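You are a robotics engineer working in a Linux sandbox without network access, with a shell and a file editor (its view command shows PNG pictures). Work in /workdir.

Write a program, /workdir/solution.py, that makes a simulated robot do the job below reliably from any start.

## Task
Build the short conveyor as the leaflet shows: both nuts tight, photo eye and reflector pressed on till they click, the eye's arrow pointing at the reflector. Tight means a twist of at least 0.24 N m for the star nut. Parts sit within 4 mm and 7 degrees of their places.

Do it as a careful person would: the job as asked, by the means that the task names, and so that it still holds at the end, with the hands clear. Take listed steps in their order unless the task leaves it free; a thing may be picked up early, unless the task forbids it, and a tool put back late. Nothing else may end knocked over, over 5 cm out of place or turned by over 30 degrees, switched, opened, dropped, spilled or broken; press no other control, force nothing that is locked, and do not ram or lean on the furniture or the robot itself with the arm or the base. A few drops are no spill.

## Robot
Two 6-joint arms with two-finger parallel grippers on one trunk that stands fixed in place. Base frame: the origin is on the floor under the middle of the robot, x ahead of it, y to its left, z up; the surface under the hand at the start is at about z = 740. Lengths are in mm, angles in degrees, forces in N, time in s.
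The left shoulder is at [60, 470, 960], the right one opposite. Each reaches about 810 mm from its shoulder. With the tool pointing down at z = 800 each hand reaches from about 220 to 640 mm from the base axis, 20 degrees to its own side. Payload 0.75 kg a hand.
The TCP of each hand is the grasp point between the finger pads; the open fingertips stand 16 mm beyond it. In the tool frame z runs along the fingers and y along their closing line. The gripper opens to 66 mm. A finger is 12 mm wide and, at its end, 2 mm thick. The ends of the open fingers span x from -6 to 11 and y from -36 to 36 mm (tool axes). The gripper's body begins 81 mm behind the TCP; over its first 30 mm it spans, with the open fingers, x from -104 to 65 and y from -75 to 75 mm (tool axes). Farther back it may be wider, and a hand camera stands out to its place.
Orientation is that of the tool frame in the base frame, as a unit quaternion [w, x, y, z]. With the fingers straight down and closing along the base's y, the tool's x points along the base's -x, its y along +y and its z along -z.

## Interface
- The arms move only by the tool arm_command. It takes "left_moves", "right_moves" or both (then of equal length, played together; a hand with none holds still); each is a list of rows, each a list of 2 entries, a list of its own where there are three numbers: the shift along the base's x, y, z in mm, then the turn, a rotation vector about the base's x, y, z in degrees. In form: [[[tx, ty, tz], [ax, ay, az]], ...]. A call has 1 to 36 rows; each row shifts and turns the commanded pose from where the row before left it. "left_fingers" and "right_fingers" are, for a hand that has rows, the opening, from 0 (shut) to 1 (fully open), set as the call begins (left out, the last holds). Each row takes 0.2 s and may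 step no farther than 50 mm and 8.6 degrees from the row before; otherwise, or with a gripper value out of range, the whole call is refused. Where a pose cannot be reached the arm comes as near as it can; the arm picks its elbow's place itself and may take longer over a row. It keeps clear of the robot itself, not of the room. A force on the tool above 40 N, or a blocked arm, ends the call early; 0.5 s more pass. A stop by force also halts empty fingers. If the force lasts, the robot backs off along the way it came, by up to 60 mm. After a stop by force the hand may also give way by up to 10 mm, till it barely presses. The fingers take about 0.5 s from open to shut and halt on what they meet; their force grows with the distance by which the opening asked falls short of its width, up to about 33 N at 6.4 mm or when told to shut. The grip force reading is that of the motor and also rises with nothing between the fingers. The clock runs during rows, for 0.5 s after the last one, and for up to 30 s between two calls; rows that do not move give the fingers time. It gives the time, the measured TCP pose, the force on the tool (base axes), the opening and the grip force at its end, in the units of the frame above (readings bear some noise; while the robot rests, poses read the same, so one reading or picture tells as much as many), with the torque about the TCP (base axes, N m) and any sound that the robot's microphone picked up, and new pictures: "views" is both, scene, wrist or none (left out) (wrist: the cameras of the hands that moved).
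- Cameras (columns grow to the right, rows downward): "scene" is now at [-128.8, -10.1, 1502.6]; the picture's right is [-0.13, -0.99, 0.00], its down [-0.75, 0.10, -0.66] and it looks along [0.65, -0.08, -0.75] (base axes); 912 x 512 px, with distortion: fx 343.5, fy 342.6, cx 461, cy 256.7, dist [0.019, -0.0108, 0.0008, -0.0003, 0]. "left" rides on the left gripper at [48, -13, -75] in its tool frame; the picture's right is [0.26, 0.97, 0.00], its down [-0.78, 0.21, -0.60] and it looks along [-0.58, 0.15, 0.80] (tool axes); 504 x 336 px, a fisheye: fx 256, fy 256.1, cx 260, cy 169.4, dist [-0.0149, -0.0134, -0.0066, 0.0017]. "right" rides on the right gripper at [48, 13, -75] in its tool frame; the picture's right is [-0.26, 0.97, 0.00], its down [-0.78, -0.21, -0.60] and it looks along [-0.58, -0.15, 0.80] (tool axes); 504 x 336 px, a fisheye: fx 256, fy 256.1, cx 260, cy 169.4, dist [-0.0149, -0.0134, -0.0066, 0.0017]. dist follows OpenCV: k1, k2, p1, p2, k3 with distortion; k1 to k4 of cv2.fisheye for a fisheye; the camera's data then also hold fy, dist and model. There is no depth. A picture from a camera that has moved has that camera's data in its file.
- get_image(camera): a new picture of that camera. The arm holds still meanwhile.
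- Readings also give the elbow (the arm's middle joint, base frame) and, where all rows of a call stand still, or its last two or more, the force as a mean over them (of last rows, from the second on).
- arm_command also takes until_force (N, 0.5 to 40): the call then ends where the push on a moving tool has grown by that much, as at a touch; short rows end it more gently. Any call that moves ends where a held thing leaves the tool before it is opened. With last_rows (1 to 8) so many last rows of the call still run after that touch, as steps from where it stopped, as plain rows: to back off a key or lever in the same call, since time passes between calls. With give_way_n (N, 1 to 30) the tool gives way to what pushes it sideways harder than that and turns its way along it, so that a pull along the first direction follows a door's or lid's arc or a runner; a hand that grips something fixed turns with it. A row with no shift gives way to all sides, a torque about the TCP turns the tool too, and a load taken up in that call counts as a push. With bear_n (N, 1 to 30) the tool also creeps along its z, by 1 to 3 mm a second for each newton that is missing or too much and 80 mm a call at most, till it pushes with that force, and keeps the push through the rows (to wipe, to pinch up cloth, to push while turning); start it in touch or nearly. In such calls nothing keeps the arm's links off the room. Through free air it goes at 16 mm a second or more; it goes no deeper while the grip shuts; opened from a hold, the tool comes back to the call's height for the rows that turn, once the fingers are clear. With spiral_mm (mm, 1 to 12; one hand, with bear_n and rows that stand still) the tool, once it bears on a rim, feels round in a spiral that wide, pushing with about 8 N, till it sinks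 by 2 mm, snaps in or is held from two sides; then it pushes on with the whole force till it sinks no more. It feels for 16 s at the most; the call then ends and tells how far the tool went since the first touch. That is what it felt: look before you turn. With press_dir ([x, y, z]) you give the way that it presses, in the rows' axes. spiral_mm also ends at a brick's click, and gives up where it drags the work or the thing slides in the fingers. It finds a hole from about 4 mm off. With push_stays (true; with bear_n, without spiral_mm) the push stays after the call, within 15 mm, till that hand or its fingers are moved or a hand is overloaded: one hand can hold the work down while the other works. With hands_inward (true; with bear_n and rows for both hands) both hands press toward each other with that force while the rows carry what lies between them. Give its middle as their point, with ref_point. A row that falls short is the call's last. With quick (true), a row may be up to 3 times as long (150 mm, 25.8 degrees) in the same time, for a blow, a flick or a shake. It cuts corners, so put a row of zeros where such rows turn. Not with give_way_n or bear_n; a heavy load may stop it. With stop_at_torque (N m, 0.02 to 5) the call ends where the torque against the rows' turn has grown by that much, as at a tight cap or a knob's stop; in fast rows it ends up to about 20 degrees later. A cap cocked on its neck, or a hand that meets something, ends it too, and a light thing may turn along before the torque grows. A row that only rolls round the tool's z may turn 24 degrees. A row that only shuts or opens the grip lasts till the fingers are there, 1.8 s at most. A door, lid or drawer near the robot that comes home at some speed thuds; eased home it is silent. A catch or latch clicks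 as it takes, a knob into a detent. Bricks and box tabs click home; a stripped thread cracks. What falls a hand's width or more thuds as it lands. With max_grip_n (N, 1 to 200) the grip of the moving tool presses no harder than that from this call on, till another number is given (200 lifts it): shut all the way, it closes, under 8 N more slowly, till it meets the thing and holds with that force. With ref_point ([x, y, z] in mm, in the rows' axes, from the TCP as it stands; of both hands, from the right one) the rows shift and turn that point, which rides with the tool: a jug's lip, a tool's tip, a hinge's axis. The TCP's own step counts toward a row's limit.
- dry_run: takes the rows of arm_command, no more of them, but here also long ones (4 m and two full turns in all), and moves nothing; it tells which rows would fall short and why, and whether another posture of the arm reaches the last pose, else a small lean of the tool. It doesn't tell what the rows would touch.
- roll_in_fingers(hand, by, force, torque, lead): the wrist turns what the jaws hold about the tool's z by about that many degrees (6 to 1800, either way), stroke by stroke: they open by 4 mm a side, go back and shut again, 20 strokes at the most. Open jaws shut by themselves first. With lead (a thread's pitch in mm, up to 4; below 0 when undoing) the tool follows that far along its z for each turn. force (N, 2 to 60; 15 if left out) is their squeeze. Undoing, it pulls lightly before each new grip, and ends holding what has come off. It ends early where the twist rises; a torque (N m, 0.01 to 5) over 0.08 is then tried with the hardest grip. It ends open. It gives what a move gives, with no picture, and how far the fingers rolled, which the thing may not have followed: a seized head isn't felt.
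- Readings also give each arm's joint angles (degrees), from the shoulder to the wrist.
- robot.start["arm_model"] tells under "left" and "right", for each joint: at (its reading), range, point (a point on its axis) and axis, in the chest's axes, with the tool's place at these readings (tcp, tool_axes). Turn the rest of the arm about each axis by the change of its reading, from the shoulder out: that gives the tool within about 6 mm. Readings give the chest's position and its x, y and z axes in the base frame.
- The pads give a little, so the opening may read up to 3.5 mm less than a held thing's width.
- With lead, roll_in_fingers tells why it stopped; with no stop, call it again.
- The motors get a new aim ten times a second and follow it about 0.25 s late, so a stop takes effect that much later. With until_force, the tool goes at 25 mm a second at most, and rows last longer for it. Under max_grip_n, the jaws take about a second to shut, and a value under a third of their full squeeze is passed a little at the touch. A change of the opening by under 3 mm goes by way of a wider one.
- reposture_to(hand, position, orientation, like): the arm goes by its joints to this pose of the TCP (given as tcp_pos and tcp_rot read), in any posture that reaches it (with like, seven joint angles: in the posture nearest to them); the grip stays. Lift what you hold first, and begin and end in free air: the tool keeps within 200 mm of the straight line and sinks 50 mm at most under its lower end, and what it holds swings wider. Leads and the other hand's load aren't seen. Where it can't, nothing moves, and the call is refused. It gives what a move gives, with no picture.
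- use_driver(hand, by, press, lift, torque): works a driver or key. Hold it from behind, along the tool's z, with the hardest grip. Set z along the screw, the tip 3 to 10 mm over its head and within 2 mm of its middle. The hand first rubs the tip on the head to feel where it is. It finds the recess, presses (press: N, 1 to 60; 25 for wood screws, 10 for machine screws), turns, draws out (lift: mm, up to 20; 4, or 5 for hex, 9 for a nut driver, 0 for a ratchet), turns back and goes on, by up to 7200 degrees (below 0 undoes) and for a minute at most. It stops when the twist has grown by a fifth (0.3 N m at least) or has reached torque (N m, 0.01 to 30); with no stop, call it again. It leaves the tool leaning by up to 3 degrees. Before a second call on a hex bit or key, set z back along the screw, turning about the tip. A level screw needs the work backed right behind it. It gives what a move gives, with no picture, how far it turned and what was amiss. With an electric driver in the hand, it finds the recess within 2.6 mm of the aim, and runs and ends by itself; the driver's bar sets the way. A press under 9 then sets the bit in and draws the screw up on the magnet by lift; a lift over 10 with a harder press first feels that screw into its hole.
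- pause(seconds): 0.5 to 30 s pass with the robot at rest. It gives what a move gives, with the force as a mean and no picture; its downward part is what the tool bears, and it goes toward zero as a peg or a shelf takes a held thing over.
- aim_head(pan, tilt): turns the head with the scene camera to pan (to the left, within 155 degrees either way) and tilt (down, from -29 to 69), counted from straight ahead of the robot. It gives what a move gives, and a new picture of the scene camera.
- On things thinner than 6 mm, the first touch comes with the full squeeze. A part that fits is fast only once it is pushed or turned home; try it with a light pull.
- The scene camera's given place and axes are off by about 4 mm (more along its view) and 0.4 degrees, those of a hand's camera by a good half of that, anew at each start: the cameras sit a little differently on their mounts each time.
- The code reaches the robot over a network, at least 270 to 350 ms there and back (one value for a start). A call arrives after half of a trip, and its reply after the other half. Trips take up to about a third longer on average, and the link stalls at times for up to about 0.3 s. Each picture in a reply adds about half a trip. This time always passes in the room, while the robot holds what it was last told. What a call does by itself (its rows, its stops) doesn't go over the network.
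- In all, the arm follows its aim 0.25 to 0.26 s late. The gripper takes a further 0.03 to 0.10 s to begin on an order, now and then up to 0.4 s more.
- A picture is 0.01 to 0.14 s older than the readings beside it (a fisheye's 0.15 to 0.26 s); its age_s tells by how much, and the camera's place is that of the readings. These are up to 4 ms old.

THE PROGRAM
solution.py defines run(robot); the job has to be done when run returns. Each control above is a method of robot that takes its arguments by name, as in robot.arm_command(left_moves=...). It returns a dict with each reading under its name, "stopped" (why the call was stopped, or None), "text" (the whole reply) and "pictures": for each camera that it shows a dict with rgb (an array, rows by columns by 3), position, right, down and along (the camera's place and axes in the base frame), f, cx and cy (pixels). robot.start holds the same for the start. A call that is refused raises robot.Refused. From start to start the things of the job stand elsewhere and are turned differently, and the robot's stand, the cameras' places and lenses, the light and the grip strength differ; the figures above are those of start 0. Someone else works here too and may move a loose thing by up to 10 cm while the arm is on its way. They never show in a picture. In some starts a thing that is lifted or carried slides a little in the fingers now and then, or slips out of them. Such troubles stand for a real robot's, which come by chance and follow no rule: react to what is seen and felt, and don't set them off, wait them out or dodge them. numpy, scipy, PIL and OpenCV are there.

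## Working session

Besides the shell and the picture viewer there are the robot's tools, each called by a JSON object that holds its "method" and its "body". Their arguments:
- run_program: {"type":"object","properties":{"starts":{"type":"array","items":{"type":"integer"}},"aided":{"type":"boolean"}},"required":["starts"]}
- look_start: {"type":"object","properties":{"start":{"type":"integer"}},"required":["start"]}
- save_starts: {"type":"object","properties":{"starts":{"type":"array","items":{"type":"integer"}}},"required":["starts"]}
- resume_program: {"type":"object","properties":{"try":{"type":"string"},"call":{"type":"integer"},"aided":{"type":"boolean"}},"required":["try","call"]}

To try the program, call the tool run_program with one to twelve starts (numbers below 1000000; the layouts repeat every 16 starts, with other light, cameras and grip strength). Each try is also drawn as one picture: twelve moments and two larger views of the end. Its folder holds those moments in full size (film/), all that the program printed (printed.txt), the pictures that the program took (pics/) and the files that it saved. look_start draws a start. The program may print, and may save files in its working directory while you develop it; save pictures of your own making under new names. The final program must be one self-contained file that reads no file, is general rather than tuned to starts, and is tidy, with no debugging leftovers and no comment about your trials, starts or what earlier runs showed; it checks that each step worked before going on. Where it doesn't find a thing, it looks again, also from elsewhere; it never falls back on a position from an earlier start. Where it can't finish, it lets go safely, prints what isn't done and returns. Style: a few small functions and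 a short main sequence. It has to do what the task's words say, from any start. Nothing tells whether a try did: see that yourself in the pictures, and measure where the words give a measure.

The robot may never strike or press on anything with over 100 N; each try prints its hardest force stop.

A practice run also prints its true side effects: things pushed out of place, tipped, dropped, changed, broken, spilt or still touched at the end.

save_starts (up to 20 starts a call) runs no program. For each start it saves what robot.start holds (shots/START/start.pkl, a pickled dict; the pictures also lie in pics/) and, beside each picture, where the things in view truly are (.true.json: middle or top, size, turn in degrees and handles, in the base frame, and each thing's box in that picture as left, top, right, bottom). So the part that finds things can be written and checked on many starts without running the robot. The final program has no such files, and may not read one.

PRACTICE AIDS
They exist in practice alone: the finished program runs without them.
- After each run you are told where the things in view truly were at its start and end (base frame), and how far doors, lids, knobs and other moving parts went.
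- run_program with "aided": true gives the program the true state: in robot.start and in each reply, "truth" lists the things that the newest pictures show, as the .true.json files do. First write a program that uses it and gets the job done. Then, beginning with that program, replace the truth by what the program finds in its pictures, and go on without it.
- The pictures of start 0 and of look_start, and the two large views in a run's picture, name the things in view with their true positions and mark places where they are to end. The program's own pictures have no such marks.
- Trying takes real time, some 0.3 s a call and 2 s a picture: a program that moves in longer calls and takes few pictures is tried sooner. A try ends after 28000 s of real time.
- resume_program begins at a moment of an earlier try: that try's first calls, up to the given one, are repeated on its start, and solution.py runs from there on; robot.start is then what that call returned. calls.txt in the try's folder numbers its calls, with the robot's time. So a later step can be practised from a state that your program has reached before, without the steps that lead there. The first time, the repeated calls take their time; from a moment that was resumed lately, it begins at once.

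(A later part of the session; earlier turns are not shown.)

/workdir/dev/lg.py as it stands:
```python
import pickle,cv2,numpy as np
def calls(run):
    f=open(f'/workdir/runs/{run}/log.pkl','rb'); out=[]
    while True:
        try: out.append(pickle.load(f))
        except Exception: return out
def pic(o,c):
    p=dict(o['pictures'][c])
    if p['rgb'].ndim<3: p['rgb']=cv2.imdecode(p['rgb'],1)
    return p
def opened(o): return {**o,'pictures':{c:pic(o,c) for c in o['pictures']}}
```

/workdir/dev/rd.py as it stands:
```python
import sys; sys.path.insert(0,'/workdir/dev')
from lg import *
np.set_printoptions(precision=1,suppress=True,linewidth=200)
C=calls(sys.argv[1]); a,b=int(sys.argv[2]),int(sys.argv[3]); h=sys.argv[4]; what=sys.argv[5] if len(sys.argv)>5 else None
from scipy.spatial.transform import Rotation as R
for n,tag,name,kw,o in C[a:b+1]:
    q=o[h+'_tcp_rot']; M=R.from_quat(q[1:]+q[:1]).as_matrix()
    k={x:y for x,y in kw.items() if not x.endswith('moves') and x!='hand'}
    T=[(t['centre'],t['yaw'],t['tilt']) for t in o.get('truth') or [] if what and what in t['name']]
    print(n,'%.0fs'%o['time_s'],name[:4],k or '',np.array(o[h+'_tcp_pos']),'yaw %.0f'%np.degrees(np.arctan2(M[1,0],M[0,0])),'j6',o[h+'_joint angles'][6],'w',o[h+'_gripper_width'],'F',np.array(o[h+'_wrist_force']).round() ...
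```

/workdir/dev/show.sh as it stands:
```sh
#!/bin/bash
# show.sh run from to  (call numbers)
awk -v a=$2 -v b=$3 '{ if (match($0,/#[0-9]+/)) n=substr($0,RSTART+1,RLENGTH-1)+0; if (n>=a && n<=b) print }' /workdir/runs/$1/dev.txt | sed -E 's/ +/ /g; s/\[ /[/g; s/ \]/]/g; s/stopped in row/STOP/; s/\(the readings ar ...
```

{"method": "run_program", "body": {"starts": [100,101,102,103,104,105,106,107,108,109,110,111], "aided": true}}

```text
start 100: the program ran to its end; ended at 1890 s after 695 calls; force stops 4, the hardest at 47 N; side effects: none; picture: runs/016_start100/film.png
truly, at the start (base frame, mm): conveyor frame middle [494.0, -22.0, 782.0], turned -90.0 degrees; plain roller middle [360.0, 280.0, 769.0], turned 20.0 degrees; plain roller middle [510.0, 333.0, 769.0], turned 20.0 degrees; plain roller middle [586.0, 360.0, 769.0], turned 20.0 degrees; brake roller middle [435.0, 307.0, 769.0], turned 20.0 degrees; end stop middle [532.0, -348.0, 770.0], turned 21.0 degrees; guide bar middle [268.0, -59.0, 753.0], turned -90.0 degrees; guide bar middle [341.0, -12.0, 753.0], turned -86.0 degrees; star nut middle [443.0, -274.0, 750.0], turned 67.0 degrees; star nut middle [448.0, -331.0, 750.0], turned -24.0 degrees; photo eye middle [381.0, -343.0, 759.0], turned 70.0 degrees; reflector middle [360.0, -448.0, 762.0], turned -3.0 degrees
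truly, at the end (base frame, mm): conveyor frame middle [384.0, 54.0, 782.0], turned 179.0 degrees; plain roller middle [498.0, 53.0, 778.0], turned 179.0 degrees; plain roller middle [346.0, 54.0, 778.0], turned -1.0 degrees; plain roller middle [421.0, 53.0, 778.0], turned -1.0 degrees; brake roller middle [270.0, 55.0, 778.0], turned 179.0 degrees; end stop middle [229.0, 56.0, 795.0], turned 179.0 degrees; guide bar middle [386.0, 136.0, 803.0], turned -1.0 degrees; guide bar middle [383.0, -28.0, 803.0], turned 179.0 degrees; star nut middle [303.0, -119.0, 750.0], turned -60.0 degrees; photo eye middle [381.0, -343.0, 759.0], turned 70.0 degrees; reflector middle [393.0, 451.0, 762.0], turned 90.0 degrees
Trouble: the star nut doesn't get tight
Trouble: stopped in row 5 (right hand): the force on the tool passed its limit at 47 N (the readings are from after the stop); the commanded pose is now the measured one
Trouble: stopped in row 5 (left hand): the force on the tool passed its limit at 40 N (the readings are from after the stop); the commanded pose is now the measured one
Trouble: the star nut isn't where it was
Trouble: the star nut isn't where it was
Trouble: the star nut isn't where it was
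Trouble: the star nut isn't where it was
Trouble: the star nut isn't where it was
Not done: the star nut
Not done: the star nut
Not done: the reflector
Not done: the photo eye
sim 1889 cpu 223

start 101: the program ran to its end; ended at 1996 s after 718 calls; force stops 3, the hardest at 40 N; side effects: none; picture: runs/016_start101/film.png
truly, at the start (base frame, mm): conveyor frame middle [544.0, 3.0, 782.0], turned -99.0 degrees; plain roller middle [402.0, 440.0, 769.0], turned -26.0 degrees; plain roller middle [546.0, 369.0, 769.0], turned -26.0 degrees; plain roller middle [618.0, 333.0, 769.0], turned -26.0 degrees; brake roller middle [474.0, 404.0, 769.0], turned -26.0 degrees; end stop middle [512.0, -344.0, 770.0], turned -41.0 degrees; guide bar middle [305.0, 191.0, 753.0], turned 87.0 degrees; guide bar middle [364.0, 34.0, 753.0], turned 92.0 degrees; star nut middle [317.0, -200.0, 750.0], turned -91.0 degrees; star nut middle [368.0, -199.0, 750.0], turned 171.0 degrees; photo eye middle [350.0, -288.0, 759.0], turned 16.0 degrees; reflector middle [386.0, -437.0, 762.0], turned -155.0 degrees; roller cradle middle [510.0, 387.0, 746.0], turned -116.0 degrees
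truly, at the end (base frame, mm): conveyor frame middle [382.0, 48.0, 780.0], turned -176.0 degrees; plain roller middle [420.0, 52.0, 776.0], turned 4.0 degrees; plain roller middle [495.0, 57.0, 777.0], turned 4.0 degrees; plain roller middle [344.0, 44.0, 775.0], turned 0.0 degrees; brake roller middle [268.0, 40.0, 774.0], turned -176.0 degrees; end stop middle [227.0, 37.0, 790.0], turned 4.0 degrees; guide bar middle [376.0, 130.0, 801.0], turned -176.0 degrees; guide bar middle [387.0, -33.0, 801.0], turned 4.0 degrees; star nut middle [387.0, -33.0, 824.0], turned -8.0 degrees; star nut middle [383.0, 19.0, 750.0], turned -68.0 degrees; photo eye middle [350.0, -288.0, 759.0], turned 16.0 degrees; reflector middle [317.0, 303.0, 762.0], turned -119.0 degrees
Trouble: the guide bar isn't where it was
Trouble: the guide bar isn't where it was
Trouble: the star nut isn't where it was
Trouble: stopped in row 5 (right hand): the held thing left the tool; the commanded pose is now the measured one
Trouble: the star nut is not in the hand
Trouble: the star nut is not in the hand
Trouble: stopped in row 2 (left hand): the force on the tool passed its limit at 40 N (the readings are from after the stop); the commanded pose is now the measured one
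Trouble: stopped in row 2 (left hand): the force on the tool passed its limit at 40 N (the readings are from after the stop); the commanded pose is now the measured one
Not done: the star nut
Not done: the reflector
Not done: the photo eye
sim 1996 cpu 258

start 102: the program ran to its end; ended at 405 s after 104 calls; force stops 0; side effects: none; picture: runs/016_start102/film.png
truly, at the start (base frame, mm): conveyor frame middle [470.0, 30.0, 782.0], turned -90.0 degrees; plain roller middle [317.0, 381.0, 769.0], turned -8.0 degrees; plain roller middle [476.0, 357.0, 769.0], turned -8.0 degrees; plain roller middle [555.0, 346.0, 769.0], turned -8.0 degrees; brake roller middle [396.0, 369.0, 769.0], turned -8.0 degrees; end stop middle [642.0, -82.0, 770.0], turned -174.0 degrees; guide bar middle [273.0, -68.0, 753.0], turned 91.0 degrees; guide bar middle [317.0, 11.0, 753.0], turned -90.0 degrees; star nut middle [469.0, -221.0, 750.0], turned -160.0 degrees; star nut middle [512.0, -335.0, 750.0], turned -105.0 degrees; photo eye middle [350.0, -224.0, 759.0], turned 155.0 degrees; reflector middle [368.0, -348.0, 762.0], turned 6.0 degrees; roller cradle middle [436.0, 363.0, 746.0], turned -98.0 degrees
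truly, at the end (base frame, mm): conveyor frame middle [470.0, 30.0, 782.0], turned -90.0 degrees; plain roller middle [317.0, 381.0, 769.0], turned -8.0 degrees; plain roller middle [476.0, 357.0, 769.0], turned -8.0 degrees; plain roller middle [555.0, 346.0, 769.0], turned -8.0 degrees; brake roller middle [396.0, 369.0, 769.0], turned -8.0 degrees; end stop middle [642.0, -82.0, 770.0], turned -174.0 degrees; guide bar middle [273.0, -68.0, 753.0], turned 91.0 degrees; guide bar middle [467.0, -485.0, 753.0], turned 180.0 degrees; star nut middle [469.0, -221.0, 750.0], turned -160.0 degrees; star nut middle [512.0, -335.0, 750.0], turned -105.0 degrees; photo eye middle [350.0, -224.0, 759.0], turned 155.0 degrees; reflector middle [368.0, -348.0, 762.0], turned 6.0 degrees; roller cradle middle [436.0, 363.0, 746.0], turned -98.0 degrees
Trouble: the guide bar isn't where it was
Trouble: the guide bar isn't where it was
Trouble: the guide bar isn't where it was
Trouble: the guide bar isn't where it was
Trouble: the guide bar isn't where it was
Trouble: the guide bar isn't where it was
Trouble: the guide bar isn't where it was
Trouble: the guide bar isn't where it was
Not done: the end stop
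Not done: the plain roller
Not done: the plain roller
Not done: the plain roller
Not done: the brake roller
Not done: the guide bar
Not done: the guide bar
Not done: the star nut
Not done: the star nut
Not done: the reflector
Not done: the photo eye
sim 405 cpu 135

start 103: the program ran to its end; ended at 1418 s after 501 calls; force stops 1, the hardest at 40 N; side effects: none; picture: runs/016_start103/film.png
truly, at the start (base frame, mm): conveyor frame middle [542.0, 4.0, 782.0], turned -87.0 degrees; plain roller middle [454.0, 292.0, 769.0], turned 8.0 degrees; plain roller middle [612.0, 315.0, 769.0], turned 8.0 degrees; plain roller middle [691.0, 326.0, 769.0], turned 8.0 degrees; brake roller middle [533.0, 303.0, 769.0], turned 8.0 degrees; end stop middle [551.0, -223.0, 770.0], turned -91.0 degrees; guide bar middle [306.0, -33.0, 753.0], turned -84.0 degrees; guide bar middle [388.0, -16.0, 753.0], turned -89.0 degrees; star nut middle [597.0, -318.0, 750.0], turned 123.0 degrees; star nut middle [532.0, -323.0, 750.0], turned 113.0 degrees; photo eye middle [347.0, -310.0, 759.0], turned -107.0 degrees; reflector middle [359.0, -405.0, 762.0], turned -35.0 degrees; roller cradle middle [573.0, 309.0, 746.0], turned -82.0 degrees
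truly, at the end (base frame, mm): conveyor frame middle [370.0, 36.0, 780.0], turned -170.0 degrees; plain roller middle [480.0, 56.0, 786.0], turned -162.0 degrees; plain roller middle [407.0, 41.0, 776.0], turned -170.0 degrees; plain roller middle [707.0, 316.0, 770.0], turned 147.0 degrees; brake roller middle [525.0, 305.0, 769.0], turned 34.0 degrees; end stop middle [217.0, 7.0, 790.0], turned 10.0 degrees; guide bar middle [523.0, -540.0, 753.0], turned -179.0 degrees; guide bar middle [545.0, 511.0, 753.0], turned 0.0 degrees; star nut middle [345.0, 271.0, 750.0], turned -180.0 degrees; star nut middle [532.0, -323.0, 750.0], turned 113.0 degrees; photo eye middle [347.0, -310.0, 759.0], turned -107.0 degrees; reflector middle [344.0, 392.0, 762.0], turned 60.0 degrees
Trouble: the plain roller is not in the hand
Trouble: the plain roller is not in the hand
Trouble: the plain roller is not in the hand
Trouble: the plain roller is not in the hand
Trouble: the plain roller is not in the hand
Trouble: the plain roller is not in the hand
Trouble: the plain roller isn't where it was
Trouble: the plain roller isn't where it was
Not done: the plain roller
Not done: the brake roller
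Not done: the guide bar
Not done: the guide bar
Not done: the star nut
Not done: the star nut
Not done: the reflector
Not done: the photo eye
sim 1418 cpu 206

start 104: the program did not end by itself; ended at 24308 s after 10927 calls; force stops 0; side effects: none; picture: runs/016_start104/film.png
truly, at the start (base frame, mm): conveyor frame middle [547.0, 82.0, 782.0], turned -87.0 degrees; plain roller middle [351.0, 382.0, 769.0], turned 7.0 degrees; plain roller middle [510.0, 400.0, 769.0], turned 7.0 degrees; plain roller middle [590.0, 409.0, 769.0], turned 7.0 degrees; brake roller middle [431.0, 391.0, 769.0], turned 7.0 degrees; end stop middle [507.0, -248.0, 770.0], turned -178.0 degrees; guide bar middle [303.0, 48.0, 753.0], turned -88.0 degrees; guide bar middle [356.0, 63.0, 753.0], turned -94.0 degrees; star nut middle [560.0, -210.0, 750.0], turned 127.0 degrees; star nut middle [452.0, -298.0, 750.0], turned -86.0 degrees; photo eye middle [373.0, -176.0, 759.0], turned 150.0 degrees; reflector middle [420.0, -366.0, 762.0], turned -73.0 degrees; roller cradle middle [471.0, 395.0, 746.0], turned -83.0 degrees
truly, at the end (base frame, mm): conveyor frame middle [373.0, 31.0, 780.0], turned -170.0 degrees; plain roller middle [484.0, 51.0, 778.0], turned 10.0 degrees; plain roller middle [410.0, 39.0, 776.0], turned 10.0 degrees; plain roller middle [335.0, 25.0, 775.0], turned 0.0 degrees; brake roller middle [261.0, 10.0, 774.0], turned -169.0 degrees; end stop middle [220.0, 3.0, 790.0], turned -170.0 degrees; guide bar middle [387.0, -50.0, 801.0], turned -170.0 degrees; guide bar middle [358.0, 112.0, 801.0], turned 11.0 degrees; star nut middle [293.0, 179.0, 750.0], turned -120.0 degrees; star nut middle [378.0, 13.0,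 750.0], turned 165.0 degrees; photo eye middle [373.0, -176.0, 759.0], turned 150.0 degrees; reflector middle [293.0, 268.0, 762.0], turned 30.0 degrees; roller cradle middle [470.0, 395.0, 746.0], turned -83.0 degrees
Trouble: stopped in row 21 (right hand): the held thing left the tool; the commanded pose is now the measured one
Trouble: the star nut isn't where it was

start 105: the program ran to its end; ended at 981 s after 343 calls; force stops 1, the hardest at 40 N; side effects: none; picture: runs/016_start105/film.png
truly, at the start (base frame, mm): conveyor frame middle [529.0, -42.0, 782.0], turned -88.0 degrees; plain roller middle [439.0, 249.0, 769.0], turned 15.0 degrees; plain roller middle [593.0, 292.0, 769.0], turned 15.0 degrees; plain roller middle [671.0, 313.0, 769.0], turned 15.0 degrees; brake roller middle [516.0, 270.0, 769.0], turned 15.0 degrees; end stop middle [559.0, -389.0, 770.0], turned 163.0 degrees; guide bar middle [314.0, -76.0, 753.0], turned -90.0 degrees; guide bar middle [371.0, -78.0, 753.0], turned -89.0 degrees; star nut middle [467.0, -297.0, 750.0], turned -167.0 degrees; star nut middle [415.0, -495.0, 750.0], turned -130.0 degrees; photo eye middle [357.0, -314.0, 759.0], turned -148.0 degrees; reflector middle [311.0, -389.0, 762.0], turned 20.0 degrees; roller cradle middle [555.0, 281.0, 746.0], turned -75.0 degrees
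truly, at the end (base frame, mm): conveyor frame middle [361.0, 34.0, 780.0], turned -180.0 degrees; plain roller middle [441.0, 242.0, 769.0], turned -165.0 degrees; plain roller middle [592.0, 291.0, 769.0], turned 20.0 degrees; plain roller middle [670.0, 312.0, 769.0], turned 21.0 degrees; brake roller middle [515.0, 270.0, 769.0], turned 21.0 degrees; end stop middle [204.0, 32.0, 790.0], turned -180.0 degrees; guide bar middle [488.0, -602.0, 753.0], turned 180.0 degrees; guide bar middle [518.0, 449.0, 753.0], turned 29.0 degrees; star nut middle [316.0, 238.0, 750.0], turned -120.0 degrees; star nut middle [415.0, -495.0, 750.0], turned -130.0 degrees; photo eye middle [357.0, -314.0, 759.0], turned -148.0 degrees; reflector middle [364.0, 480.0, 762.0], turned -150.0 degrees; roller cradle middle [554.0, 281.0, 746.0], turned -75.0 degrees; leaflet middle [826.0, -100.0, 873.0], turned -93.0 degrees
Trouble: the guide bar isn't where it was
Trouble: the guide bar isn't where it was
Trouble: the guide bar isn't where it was
Trouble: the guide bar isn't where it was
Trouble: the guide bar isn't where it was
Trouble: the plain roller is not in the hand
Trouble: the plain roller is not in the hand
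Trouble: the fingers missed the plain roller
se Trouble(stopped)
<run_path>.Trouble: stopped in row 3 (left hand): the force on the tool passed its limit at 40 N (the readings are from after the stop); the commanded pose is now the measured one

sim 981 cpu 197

start 106: the program ran to its end; ended at 1787 s after 676 calls; force stops 0; side effects: none; picture: runs/016_start106/film.png
truly, at the start (base frame, mm): conveyor frame middle [551.0, 73.0, 782.0], turned -86.0 degrees; plain roller middle [396.0, 405.0, 769.0], turned 3.0 degrees; plain roller middle [555.0, 414.0, 769.0], turned 3.0 degrees; plain roller middle [635.0, 418.0, 769.0], turned 3.0 degrees; brake roller middle [476.0, 409.0, 769.0], turned 3.0 degrees; end stop middle [603.0, -225.0, 770.0], turned 108.0 degrees; guide bar middle [311.0, 89.0, 753.0], turned -85.0 degrees; guide bar middle [381.0, 94.0, 753.0], turned -92.0 degrees; star nut middle [516.0, -143.0, 750.0], turned 83.0 degrees; star nut middle [464.0, -325.0, 750.0], turned -85.0 degrees; photo eye middle [479.0, -236.0, 759.0], turned -6.0 degrees; reflector middle [443.0, -158.0, 762.0], turned 144.0 degrees; roller cradle middle [516.0, 412.0, 746.0], turned -87.0 degrees
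truly, at the end (base frame, mm): conveyor frame middle [370.0, 30.0, 780.0], turned -170.0 degrees; plain roller middle [406.0, 38.0, 776.0], turned 9.0 degrees; plain roller middle [482.0, 51.0, 778.0], turned 10.0 degrees; plain roller middle [333.0, 25.0, 775.0], turned -170.0 degrees; brake roller middle [257.0, 10.0, 774.0], turned -170.0 degrees; end stop middle [217.0, 2.0, 790.0], turned -170.0 degrees; guide bar middle [384.0, -51.0, 801.0], turned -170.0 degrees; guide bar middle [355.0, 111.0, 801.0], turned 10.0 degrees; star nut middle [355.0, 111.0, 824.0], turned 155.0 degrees; star nut middle [383.0, -51.0, 824.0], turned -75.0 degrees; photo eye middle [275.0, -96.0, 821.0], turned -170.0 degrees; reflector middle [238.0, 117.0, 824.0], turned 10.0 degrees
Trouble: the star nut isn't where it was
sim 1787 cpu 212

start 107: the program ran to its end; ended at 302 s after 68 calls; force stops 5, the hardest at 40 N; side effects: none; picture: runs/016_start107/film.png
truly, at the start (base frame, mm): conveyor frame middle [521.0, -28.0, 782.0], turned -87.0 degrees; plain roller middle [340.0, 313.0, 769.0], turned 7.0 degrees; plain roller middle [499.0, 332.0, 769.0], turned 7.0 degrees; plain roller middle [579.0, 342.0, 769.0], turned 7.0 degrees; brake roller middle [420.0, 322.0, 769.0], turned 7.0 degrees; end stop middle [696.0, -294.0, 770.0], turned 113.0 degrees; guide bar middle [294.0, 18.0, 753.0], turned -89.0 degrees; guide bar middle [348.0, -66.0, 753.0], turned -86.0 degrees; star nut middle [563.0, -288.0, 750.0], turned -19.0 degrees; star nut middle [538.0, -391.0, 750.0], turned -34.0 degrees; photo eye middle [449.0, -308.0, 759.0], turned -6.0 degrees; reflector middle [375.0, -352.0, 762.0], turned 28.0 degrees; roller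 cradle middle [459.0, 327.0, 746.0], turned -83.0 degrees
truly, at the end (base frame, mm): conveyor frame middle [521.0, -28.0, 782.0], turned -87.0 degrees; plain roller middle [340.0, 313.0, 769.0], turned 7.0 degrees; plain roller middle [499.0, 332.0, 769.0], turned 7.0 degrees; plain roller middle [579.0, 342.0, 769.0], turned 7.0 degrees; brake roller middle [420.0, 322.0, 769.0], turned 7.0 degrees; end stop middle [696.0, -294.0, 770.0], turned 113.0 degrees; guide bar middle [294.0, 18.0, 753.0], turned -89.0 degrees; guide bar middle [348.0, -66.0, 753.0], turned -86.0 degrees; star nut middle [563.0, -288.0, 750.0], turned -19.0 degrees; star nut middle [538.0, -391.0, 750.0], turned -34.0 degrees; photo eye middle [449.0, -308.0, 759.0], turned -6.0 degrees; reflector middle [375.0, -352.0, 762.0], turned 28.0 degrees
Trouble: the guide bar isn't where it was
Trouble: the guide bar isn't where it was
Trouble: stopped in row 26 (right hand): the force on the tool passed its limit at 40 N (the readings are from after the stop); the commanded pose is now the measured one
Trouble: stopped in row 1 (right hand): the force on the tool passed its limit at 40 N (the readings are from after the stop); the commanded pose is now the measured one
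Trouble: stopped in row 2 (right hand): the force on the tool passed its limit at 40 N (the readings are from after the stop); the commanded pose is now the measured one
Trouble: stopped in row 3 (right hand): the force on the tool passed its limit at 40 N (the readings are from after the stop); the commanded pose is now the measured one
Trouble: the guide bar isn't where it was
Trouble: stopped in row 26 (right hand): the force on the tool passed its limit at 40 N (the readings are from after the stop); the commanded pose is now the measured one
Not done: the end stop
Not done: the plain roller
Not done: the plain roller
Not done: the plain roller
Not done: the brake roller
Not done: the guide bar
Not done: the guide bar
Not done: the star nut
Not done: the star nut
Not done: the reflector
Not done: the photo eye
sim 301 cpu 87

start 108: the program ran to its end; ended at 1733 s after 628 calls; force stops 0; side effects: none; picture: runs/016_start108/film.png
truly, at the start (base frame, mm): conveyor frame middle [550.0, 26.0, 782.0], turned -91.0 degrees; plain roller middle [331.0, 368.0, 769.0], turned 3.0 degrees; plain roller middle [491.0, 377.0, 769.0], turned 3.0 degrees; plain roller middle [570.0, 381.0, 769.0], turned 3.0 degrees; brake roller middle [411.0, 372.0, 769.0], turned 3.0 degrees; end stop middle [676.0, -338.0, 770.0], turned 57.0 degrees; guide bar middle [310.0, -59.0, 753.0], turned 86.0 degrees; guide bar middle [394.0, 26.0, 753.0], turned -90.0 degrees; star nut middle [406.0, -312.0, 750.0], turned -64.0 degrees; star nut middle [471.0, -404.0, 750.0], turned 21.0 degrees; photo eye middle [339.0, -270.0, 759.0], turned 92.0 degrees; reflector middle [314.0, -351.0, 762.0], turned 100.0 degrees; roller cradle middle [451.0,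 375.0, 746.0], turned -87.0 degrees
truly, at the end (base frame, mm): conveyor frame middle [369.0, 31.0, 780.0], turned -170.0 degrees; plain roller middle [331.0, 24.0, 775.0], turned 0.0 degrees; plain roller middle [405.0, 38.0, 776.0], turned 0.0 degrees; plain roller middle [481.0, 49.0, 778.0], turned 9.0 degrees; brake roller middle [256.0, 13.0, 774.0], turned -170.0 degrees; end stop middle [214.0, 5.0, 790.0], turned -170.0 degrees; guide bar middle [383.0, -50.0, 801.0], turned 10.0 degrees; guide bar middle [355.0, 112.0, 801.0], turned 10.0 degrees; star nut middle [382.0, -50.0, 824.0], turned -87.0 degrees; star nut middle [370.0, 35.0, 756.0], turned -96.0 degrees; photo eye middle [339.0, -270.0, 759.0], turned 92.0 degrees; reflector middle [390.0, 214.0, 762.0], turned -149.0 degrees; roller cradle middle [453.0, 374.0, 746.0], turned -87.0 degrees
Trouble: stopped in row 25 (left hand): the held thing left the tool; the commanded pose is now the measured one
Trouble: the star nut isn't where it was
Trouble: the star nut isn't where it was
Trouble: the star nut isn't where it was
Trouble: the star nut isn't where it was
Trouble: the star nut isn't where it was
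Trouble: the star nut isn't where it was
Trouble: the star nut isn't where it was
Not done: the star nut
Not done: the reflector
Not done: the photo eye
sim 1733 cpu 260

start 109: the program ran to its end; ended at 2259 s after 836 calls; force stops 1, the hardest at 40 N; side effects: none; picture: runs/016_start109/film.png
truly, at the start (base frame, mm): conveyor frame middle [524.0, 110.0, 782.0], turned -93.0 degrees; plain roller middle [444.0, 402.0, 769.0], turned 8.0 degrees; plain roller middle [602.0, 425.0, 769.0], turned 8.0 degrees; plain roller middle [681.0, 437.0, 769.0], turned 8.0 degrees; brake roller middle [523.0, 413.0, 769.0], turned 8.0 degrees; end stop middle [392.0, -347.0, 770.0], turned -166.0 degrees; guide bar middle [291.0, 147.0, 753.0], turned 93.0 degrees; guide bar middle [352.0, 132.0, 753.0], turned -85.0 degrees; star nut middle [625.0, -158.0, 750.0], turned -126.0 degrees; star nut middle [616.0, -286.0, 750.0], turned 131.0 degrees; photo eye middle [326.0, -97.0, 759.0], turned -76.0 degrees; reflector middle [320.0, -160.0, 762.0], turned -170.0 degrees; roller cradle middle [562.0, 419.0, 746.0], turned -82.0 degrees
truly, at the end (base frame, mm): conveyor frame middle [373.0, 36.0, 780.0], turned -171.0 degrees; plain roller middle [485.0, 55.0, 778.0], turned 9.0 degrees; plain roller middle [412.0, 41.0, 776.0], turned 9.0 degrees; plain roller middle [336.0, 30.0, 775.0], turned -170.0 degrees; brake roller middle [260.0, 17.0, 774.0], turned -170.0 degrees; end stop middle [219.0, 11.0, 790.0], turned 9.0 degrees; guide bar middle [387.0, -44.0, 801.0], turned 9.0 degrees; guide bar middle [359.0, 117.0, 801.0], turned 10.0 degrees; star nut middle [359.0, 117.0, 824.0], turned -73.0 degrees; star nut middle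 [386.0, -45.0, 824.0], turned 112.0 degrees; photo eye middle [278.0, -89.0, 821.0], turned -171.0 degrees; reflector middle [242.0, 124.0, 824.0], turned -170.0 degrees
Trouble: the plain roller is not in the hand
Trouble: the plain roller is not in the hand
Trouble: the plain roller isn't where it was
Trouble: the plain roller isn't where it was
Trouble: the star nut is not in the hand
Trouble: the star nut is not in the hand
sim 2259 cpu 251

start 110: the program ran to its end; ended at 1643 s after 629 calls; force stops 4, the hardest at 40 N; side effects: none; picture: runs/016_start110/film.png
truly, at the start (base frame, mm): conveyor frame middle [624.0, -51.0, 782.0], turned 88.0 degrees; plain roller middle [472.0, 258.0, 769.0], turned 11.0 degrees; plain roller middle [629.0, 289.0, 769.0], turned 11.0 degrees; plain roller middle [708.0, 305.0, 769.0], turned 11.0 degrees; brake roller middle [551.0, 273.0, 769.0], turned 11.0 degrees; end stop middle [790.0, -355.0, 770.0], turned 62.0 degrees; guide bar middle [412.0, -62.0, 753.0], turned -84.0 degrees; guide bar middle [467.0, -76.0, 753.0], turned -90.0 degrees; star nut middle [514.0, -311.0, 750.0], turned -115.0 degrees; star nut middle [572.0, -349.0, 750.0], turned 81.0 degrees; photo eye middle [451.0, -297.0, 759.0], turned -116.0 degrees; reflector middle [496.0, -492.0, 762.0], turned -144.0 degrees; roller cradle middle [590.0, 281.0, 746.0], turned -79.0 degrees
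truly, at the end (base frame, mm): conveyor frame middle [397.0, 35.0, 779.0], turned -172.0 degrees; plain roller middle [510.0, 50.0, 777.0], turned 8.0 degrees; plain roller middle [435.0, 42.0, 776.0], turned -171.0 degrees; plain roller middle [359.0, 30.0, 774.0], turned -172.0 degrees; brake roller middle [284.0, 18.0, 772.0], turned -172.0 degrees; end stop middle [242.0, 12.0, 788.0], turned -172.0 degrees; guide bar middle [407.0, -47.0, 804.0], turned -172.0 degrees; guide bar middle [385.0, 116.0, 800.0], turned 8.0 degrees; star nut middle [407.0, -46.0, 828.0], turned -67.0 degrees; star nut middle [435.0, 422.0, 750.0], turned -61.0 degrees; photo eye middle [451.0, -297.0, 759.0], turned -116.0 degrees; reflector middle [535.0, 515.0, 762.0], turned 0.0 degrees
Trouble: stopped in row 23 (right hand): the arm was blocked (hand on something outside); the commanded pose is now the measured one
Trouble: stopped in row 3 (right hand): the force on the tool passed its limit at 40 N (the readings are from after the stop); the commanded pose is now the measured one
Trouble: stopped in row 3 (right hand): the force on the tool passed its limit at 40 N (the readings are from after the stop); the commanded pose is now the measured one
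Trouble: the star nut isn't where it was
Trouble: the star nut is not in the hand
Trouble: the star nut is not in the hand
Trouble: stopped in row 2 (left hand): the force on the tool passed its limit at 40 N (the readings are from after the stop); the commanded pose is now the measured one
Trouble: the star nut is not in the hand
Not done: the star nut
Not done: the star nut
Not done: the reflector
Not done: the photo eye
sim 1642 cpu 262

start 111: the program ran to its end; ended at 2053 s after 745 calls; force stops 5, the hardest at 55 N; side effects: none; picture: runs/016_start111/film.png
truly, at the start (base frame, mm): conveyor frame middle [534.0, -6.0, 782.0], turned -89.0 degrees; plain roller middle [413.0, 359.0, 769.0], turned -13.0 degrees; plain roller middle [569.0, 322.0, 769.0], turned -13.0 degrees; plain roller middle [647.0, 304.0, 769.0], turned -13.0 degrees; brake roller middle [491.0, 341.0, 769.0], turned -13.0 degrees; end stop middle [477.0, -475.0, 770.0], turned 176.0 degrees; guide bar middle [309.0, 40.0, 753.0], turned -89.0 degrees; guide bar middle [370.0, -21.0, 753.0], turned -91.0 degrees; star nut middle [497.0, -230.0, 750.0], turned 112.0 degrees; star nut middle [421.0, -400.0, 750.0], turned 51.0 degrees; photo eye middle [479.0, -346.0, 759.0], turned -71.0 degrees; reflector middle [343.0, -380.0, 762.0], turned 177.0 degrees; roller cradle middle [530.0, 331.0, 746.0], turned -103.0 degrees
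truly, at the end (base frame, mm): conveyor frame middle [362.0, 97.0, 780.0], turned 171.0 degrees; plain roller middle [399.0, 92.0, 776.0], turned -9.0 degrees; plain roller middle [474.0, 79.0, 778.0], turned -9.0 degrees; plain roller middle [324.0, 104.0, 775.0], turned -9.0 degrees; brake roller middle [249.0, 114.0, 774.0], turned 0.0 degrees; end stop middle [208.0, 122.0, 790.0], turned -9.0 degrees; guide bar middle [374.0, 178.0, 805.0], turned -9.0 degrees; guide bar middle [349.0, 15.0, 805.0], turned 171.0 degrees; star nut middle [354.0, 509.0, 750.0], turned 149.0 degrees; star nut middle [348.0, 16.0, 828.0], turned 34.0 degrees; photo eye middle [479.0, -346.0, 759.0], turned -71.0 degrees; reflector middle [328.0, 326.0, 762.0], turned -89.0 degrees
Trouble: the plain roller is not in the hand
Trouble: the plain roller is not in the hand
Trouble: the star nut doesn't get tight
Trouble: stopped in row 4 (left hand): the force on the tool passed its limit at 55 N (the readings are from after the stop); the commanded pose is now the measured one
Trouble: stopped in row 2 (left hand): the force on the tool passed its limit at 42 N (the readings are from after the stop); the commanded pose is now the measured one
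Trouble: stopped in row 2 (left hand): the force on the tool passed its limit at 42 N (the readings are from after the stop); the commanded pose is now the measured one
Trouble: stopped in row 2 (left hand): the force on the tool passed its limit at 40 N (the readings are from after the stop); the commanded pose is now the measured one
Trouble: stopped in row 2 (left hand): the force on the tool passed its limit at 45 N (the readings are from after the stop); the commanded pose is now the measured one
Not done: the star nut
Not done: the star nut
Not done: the reflector
Not done: the photo eye
sim 2053 cpu 273
```

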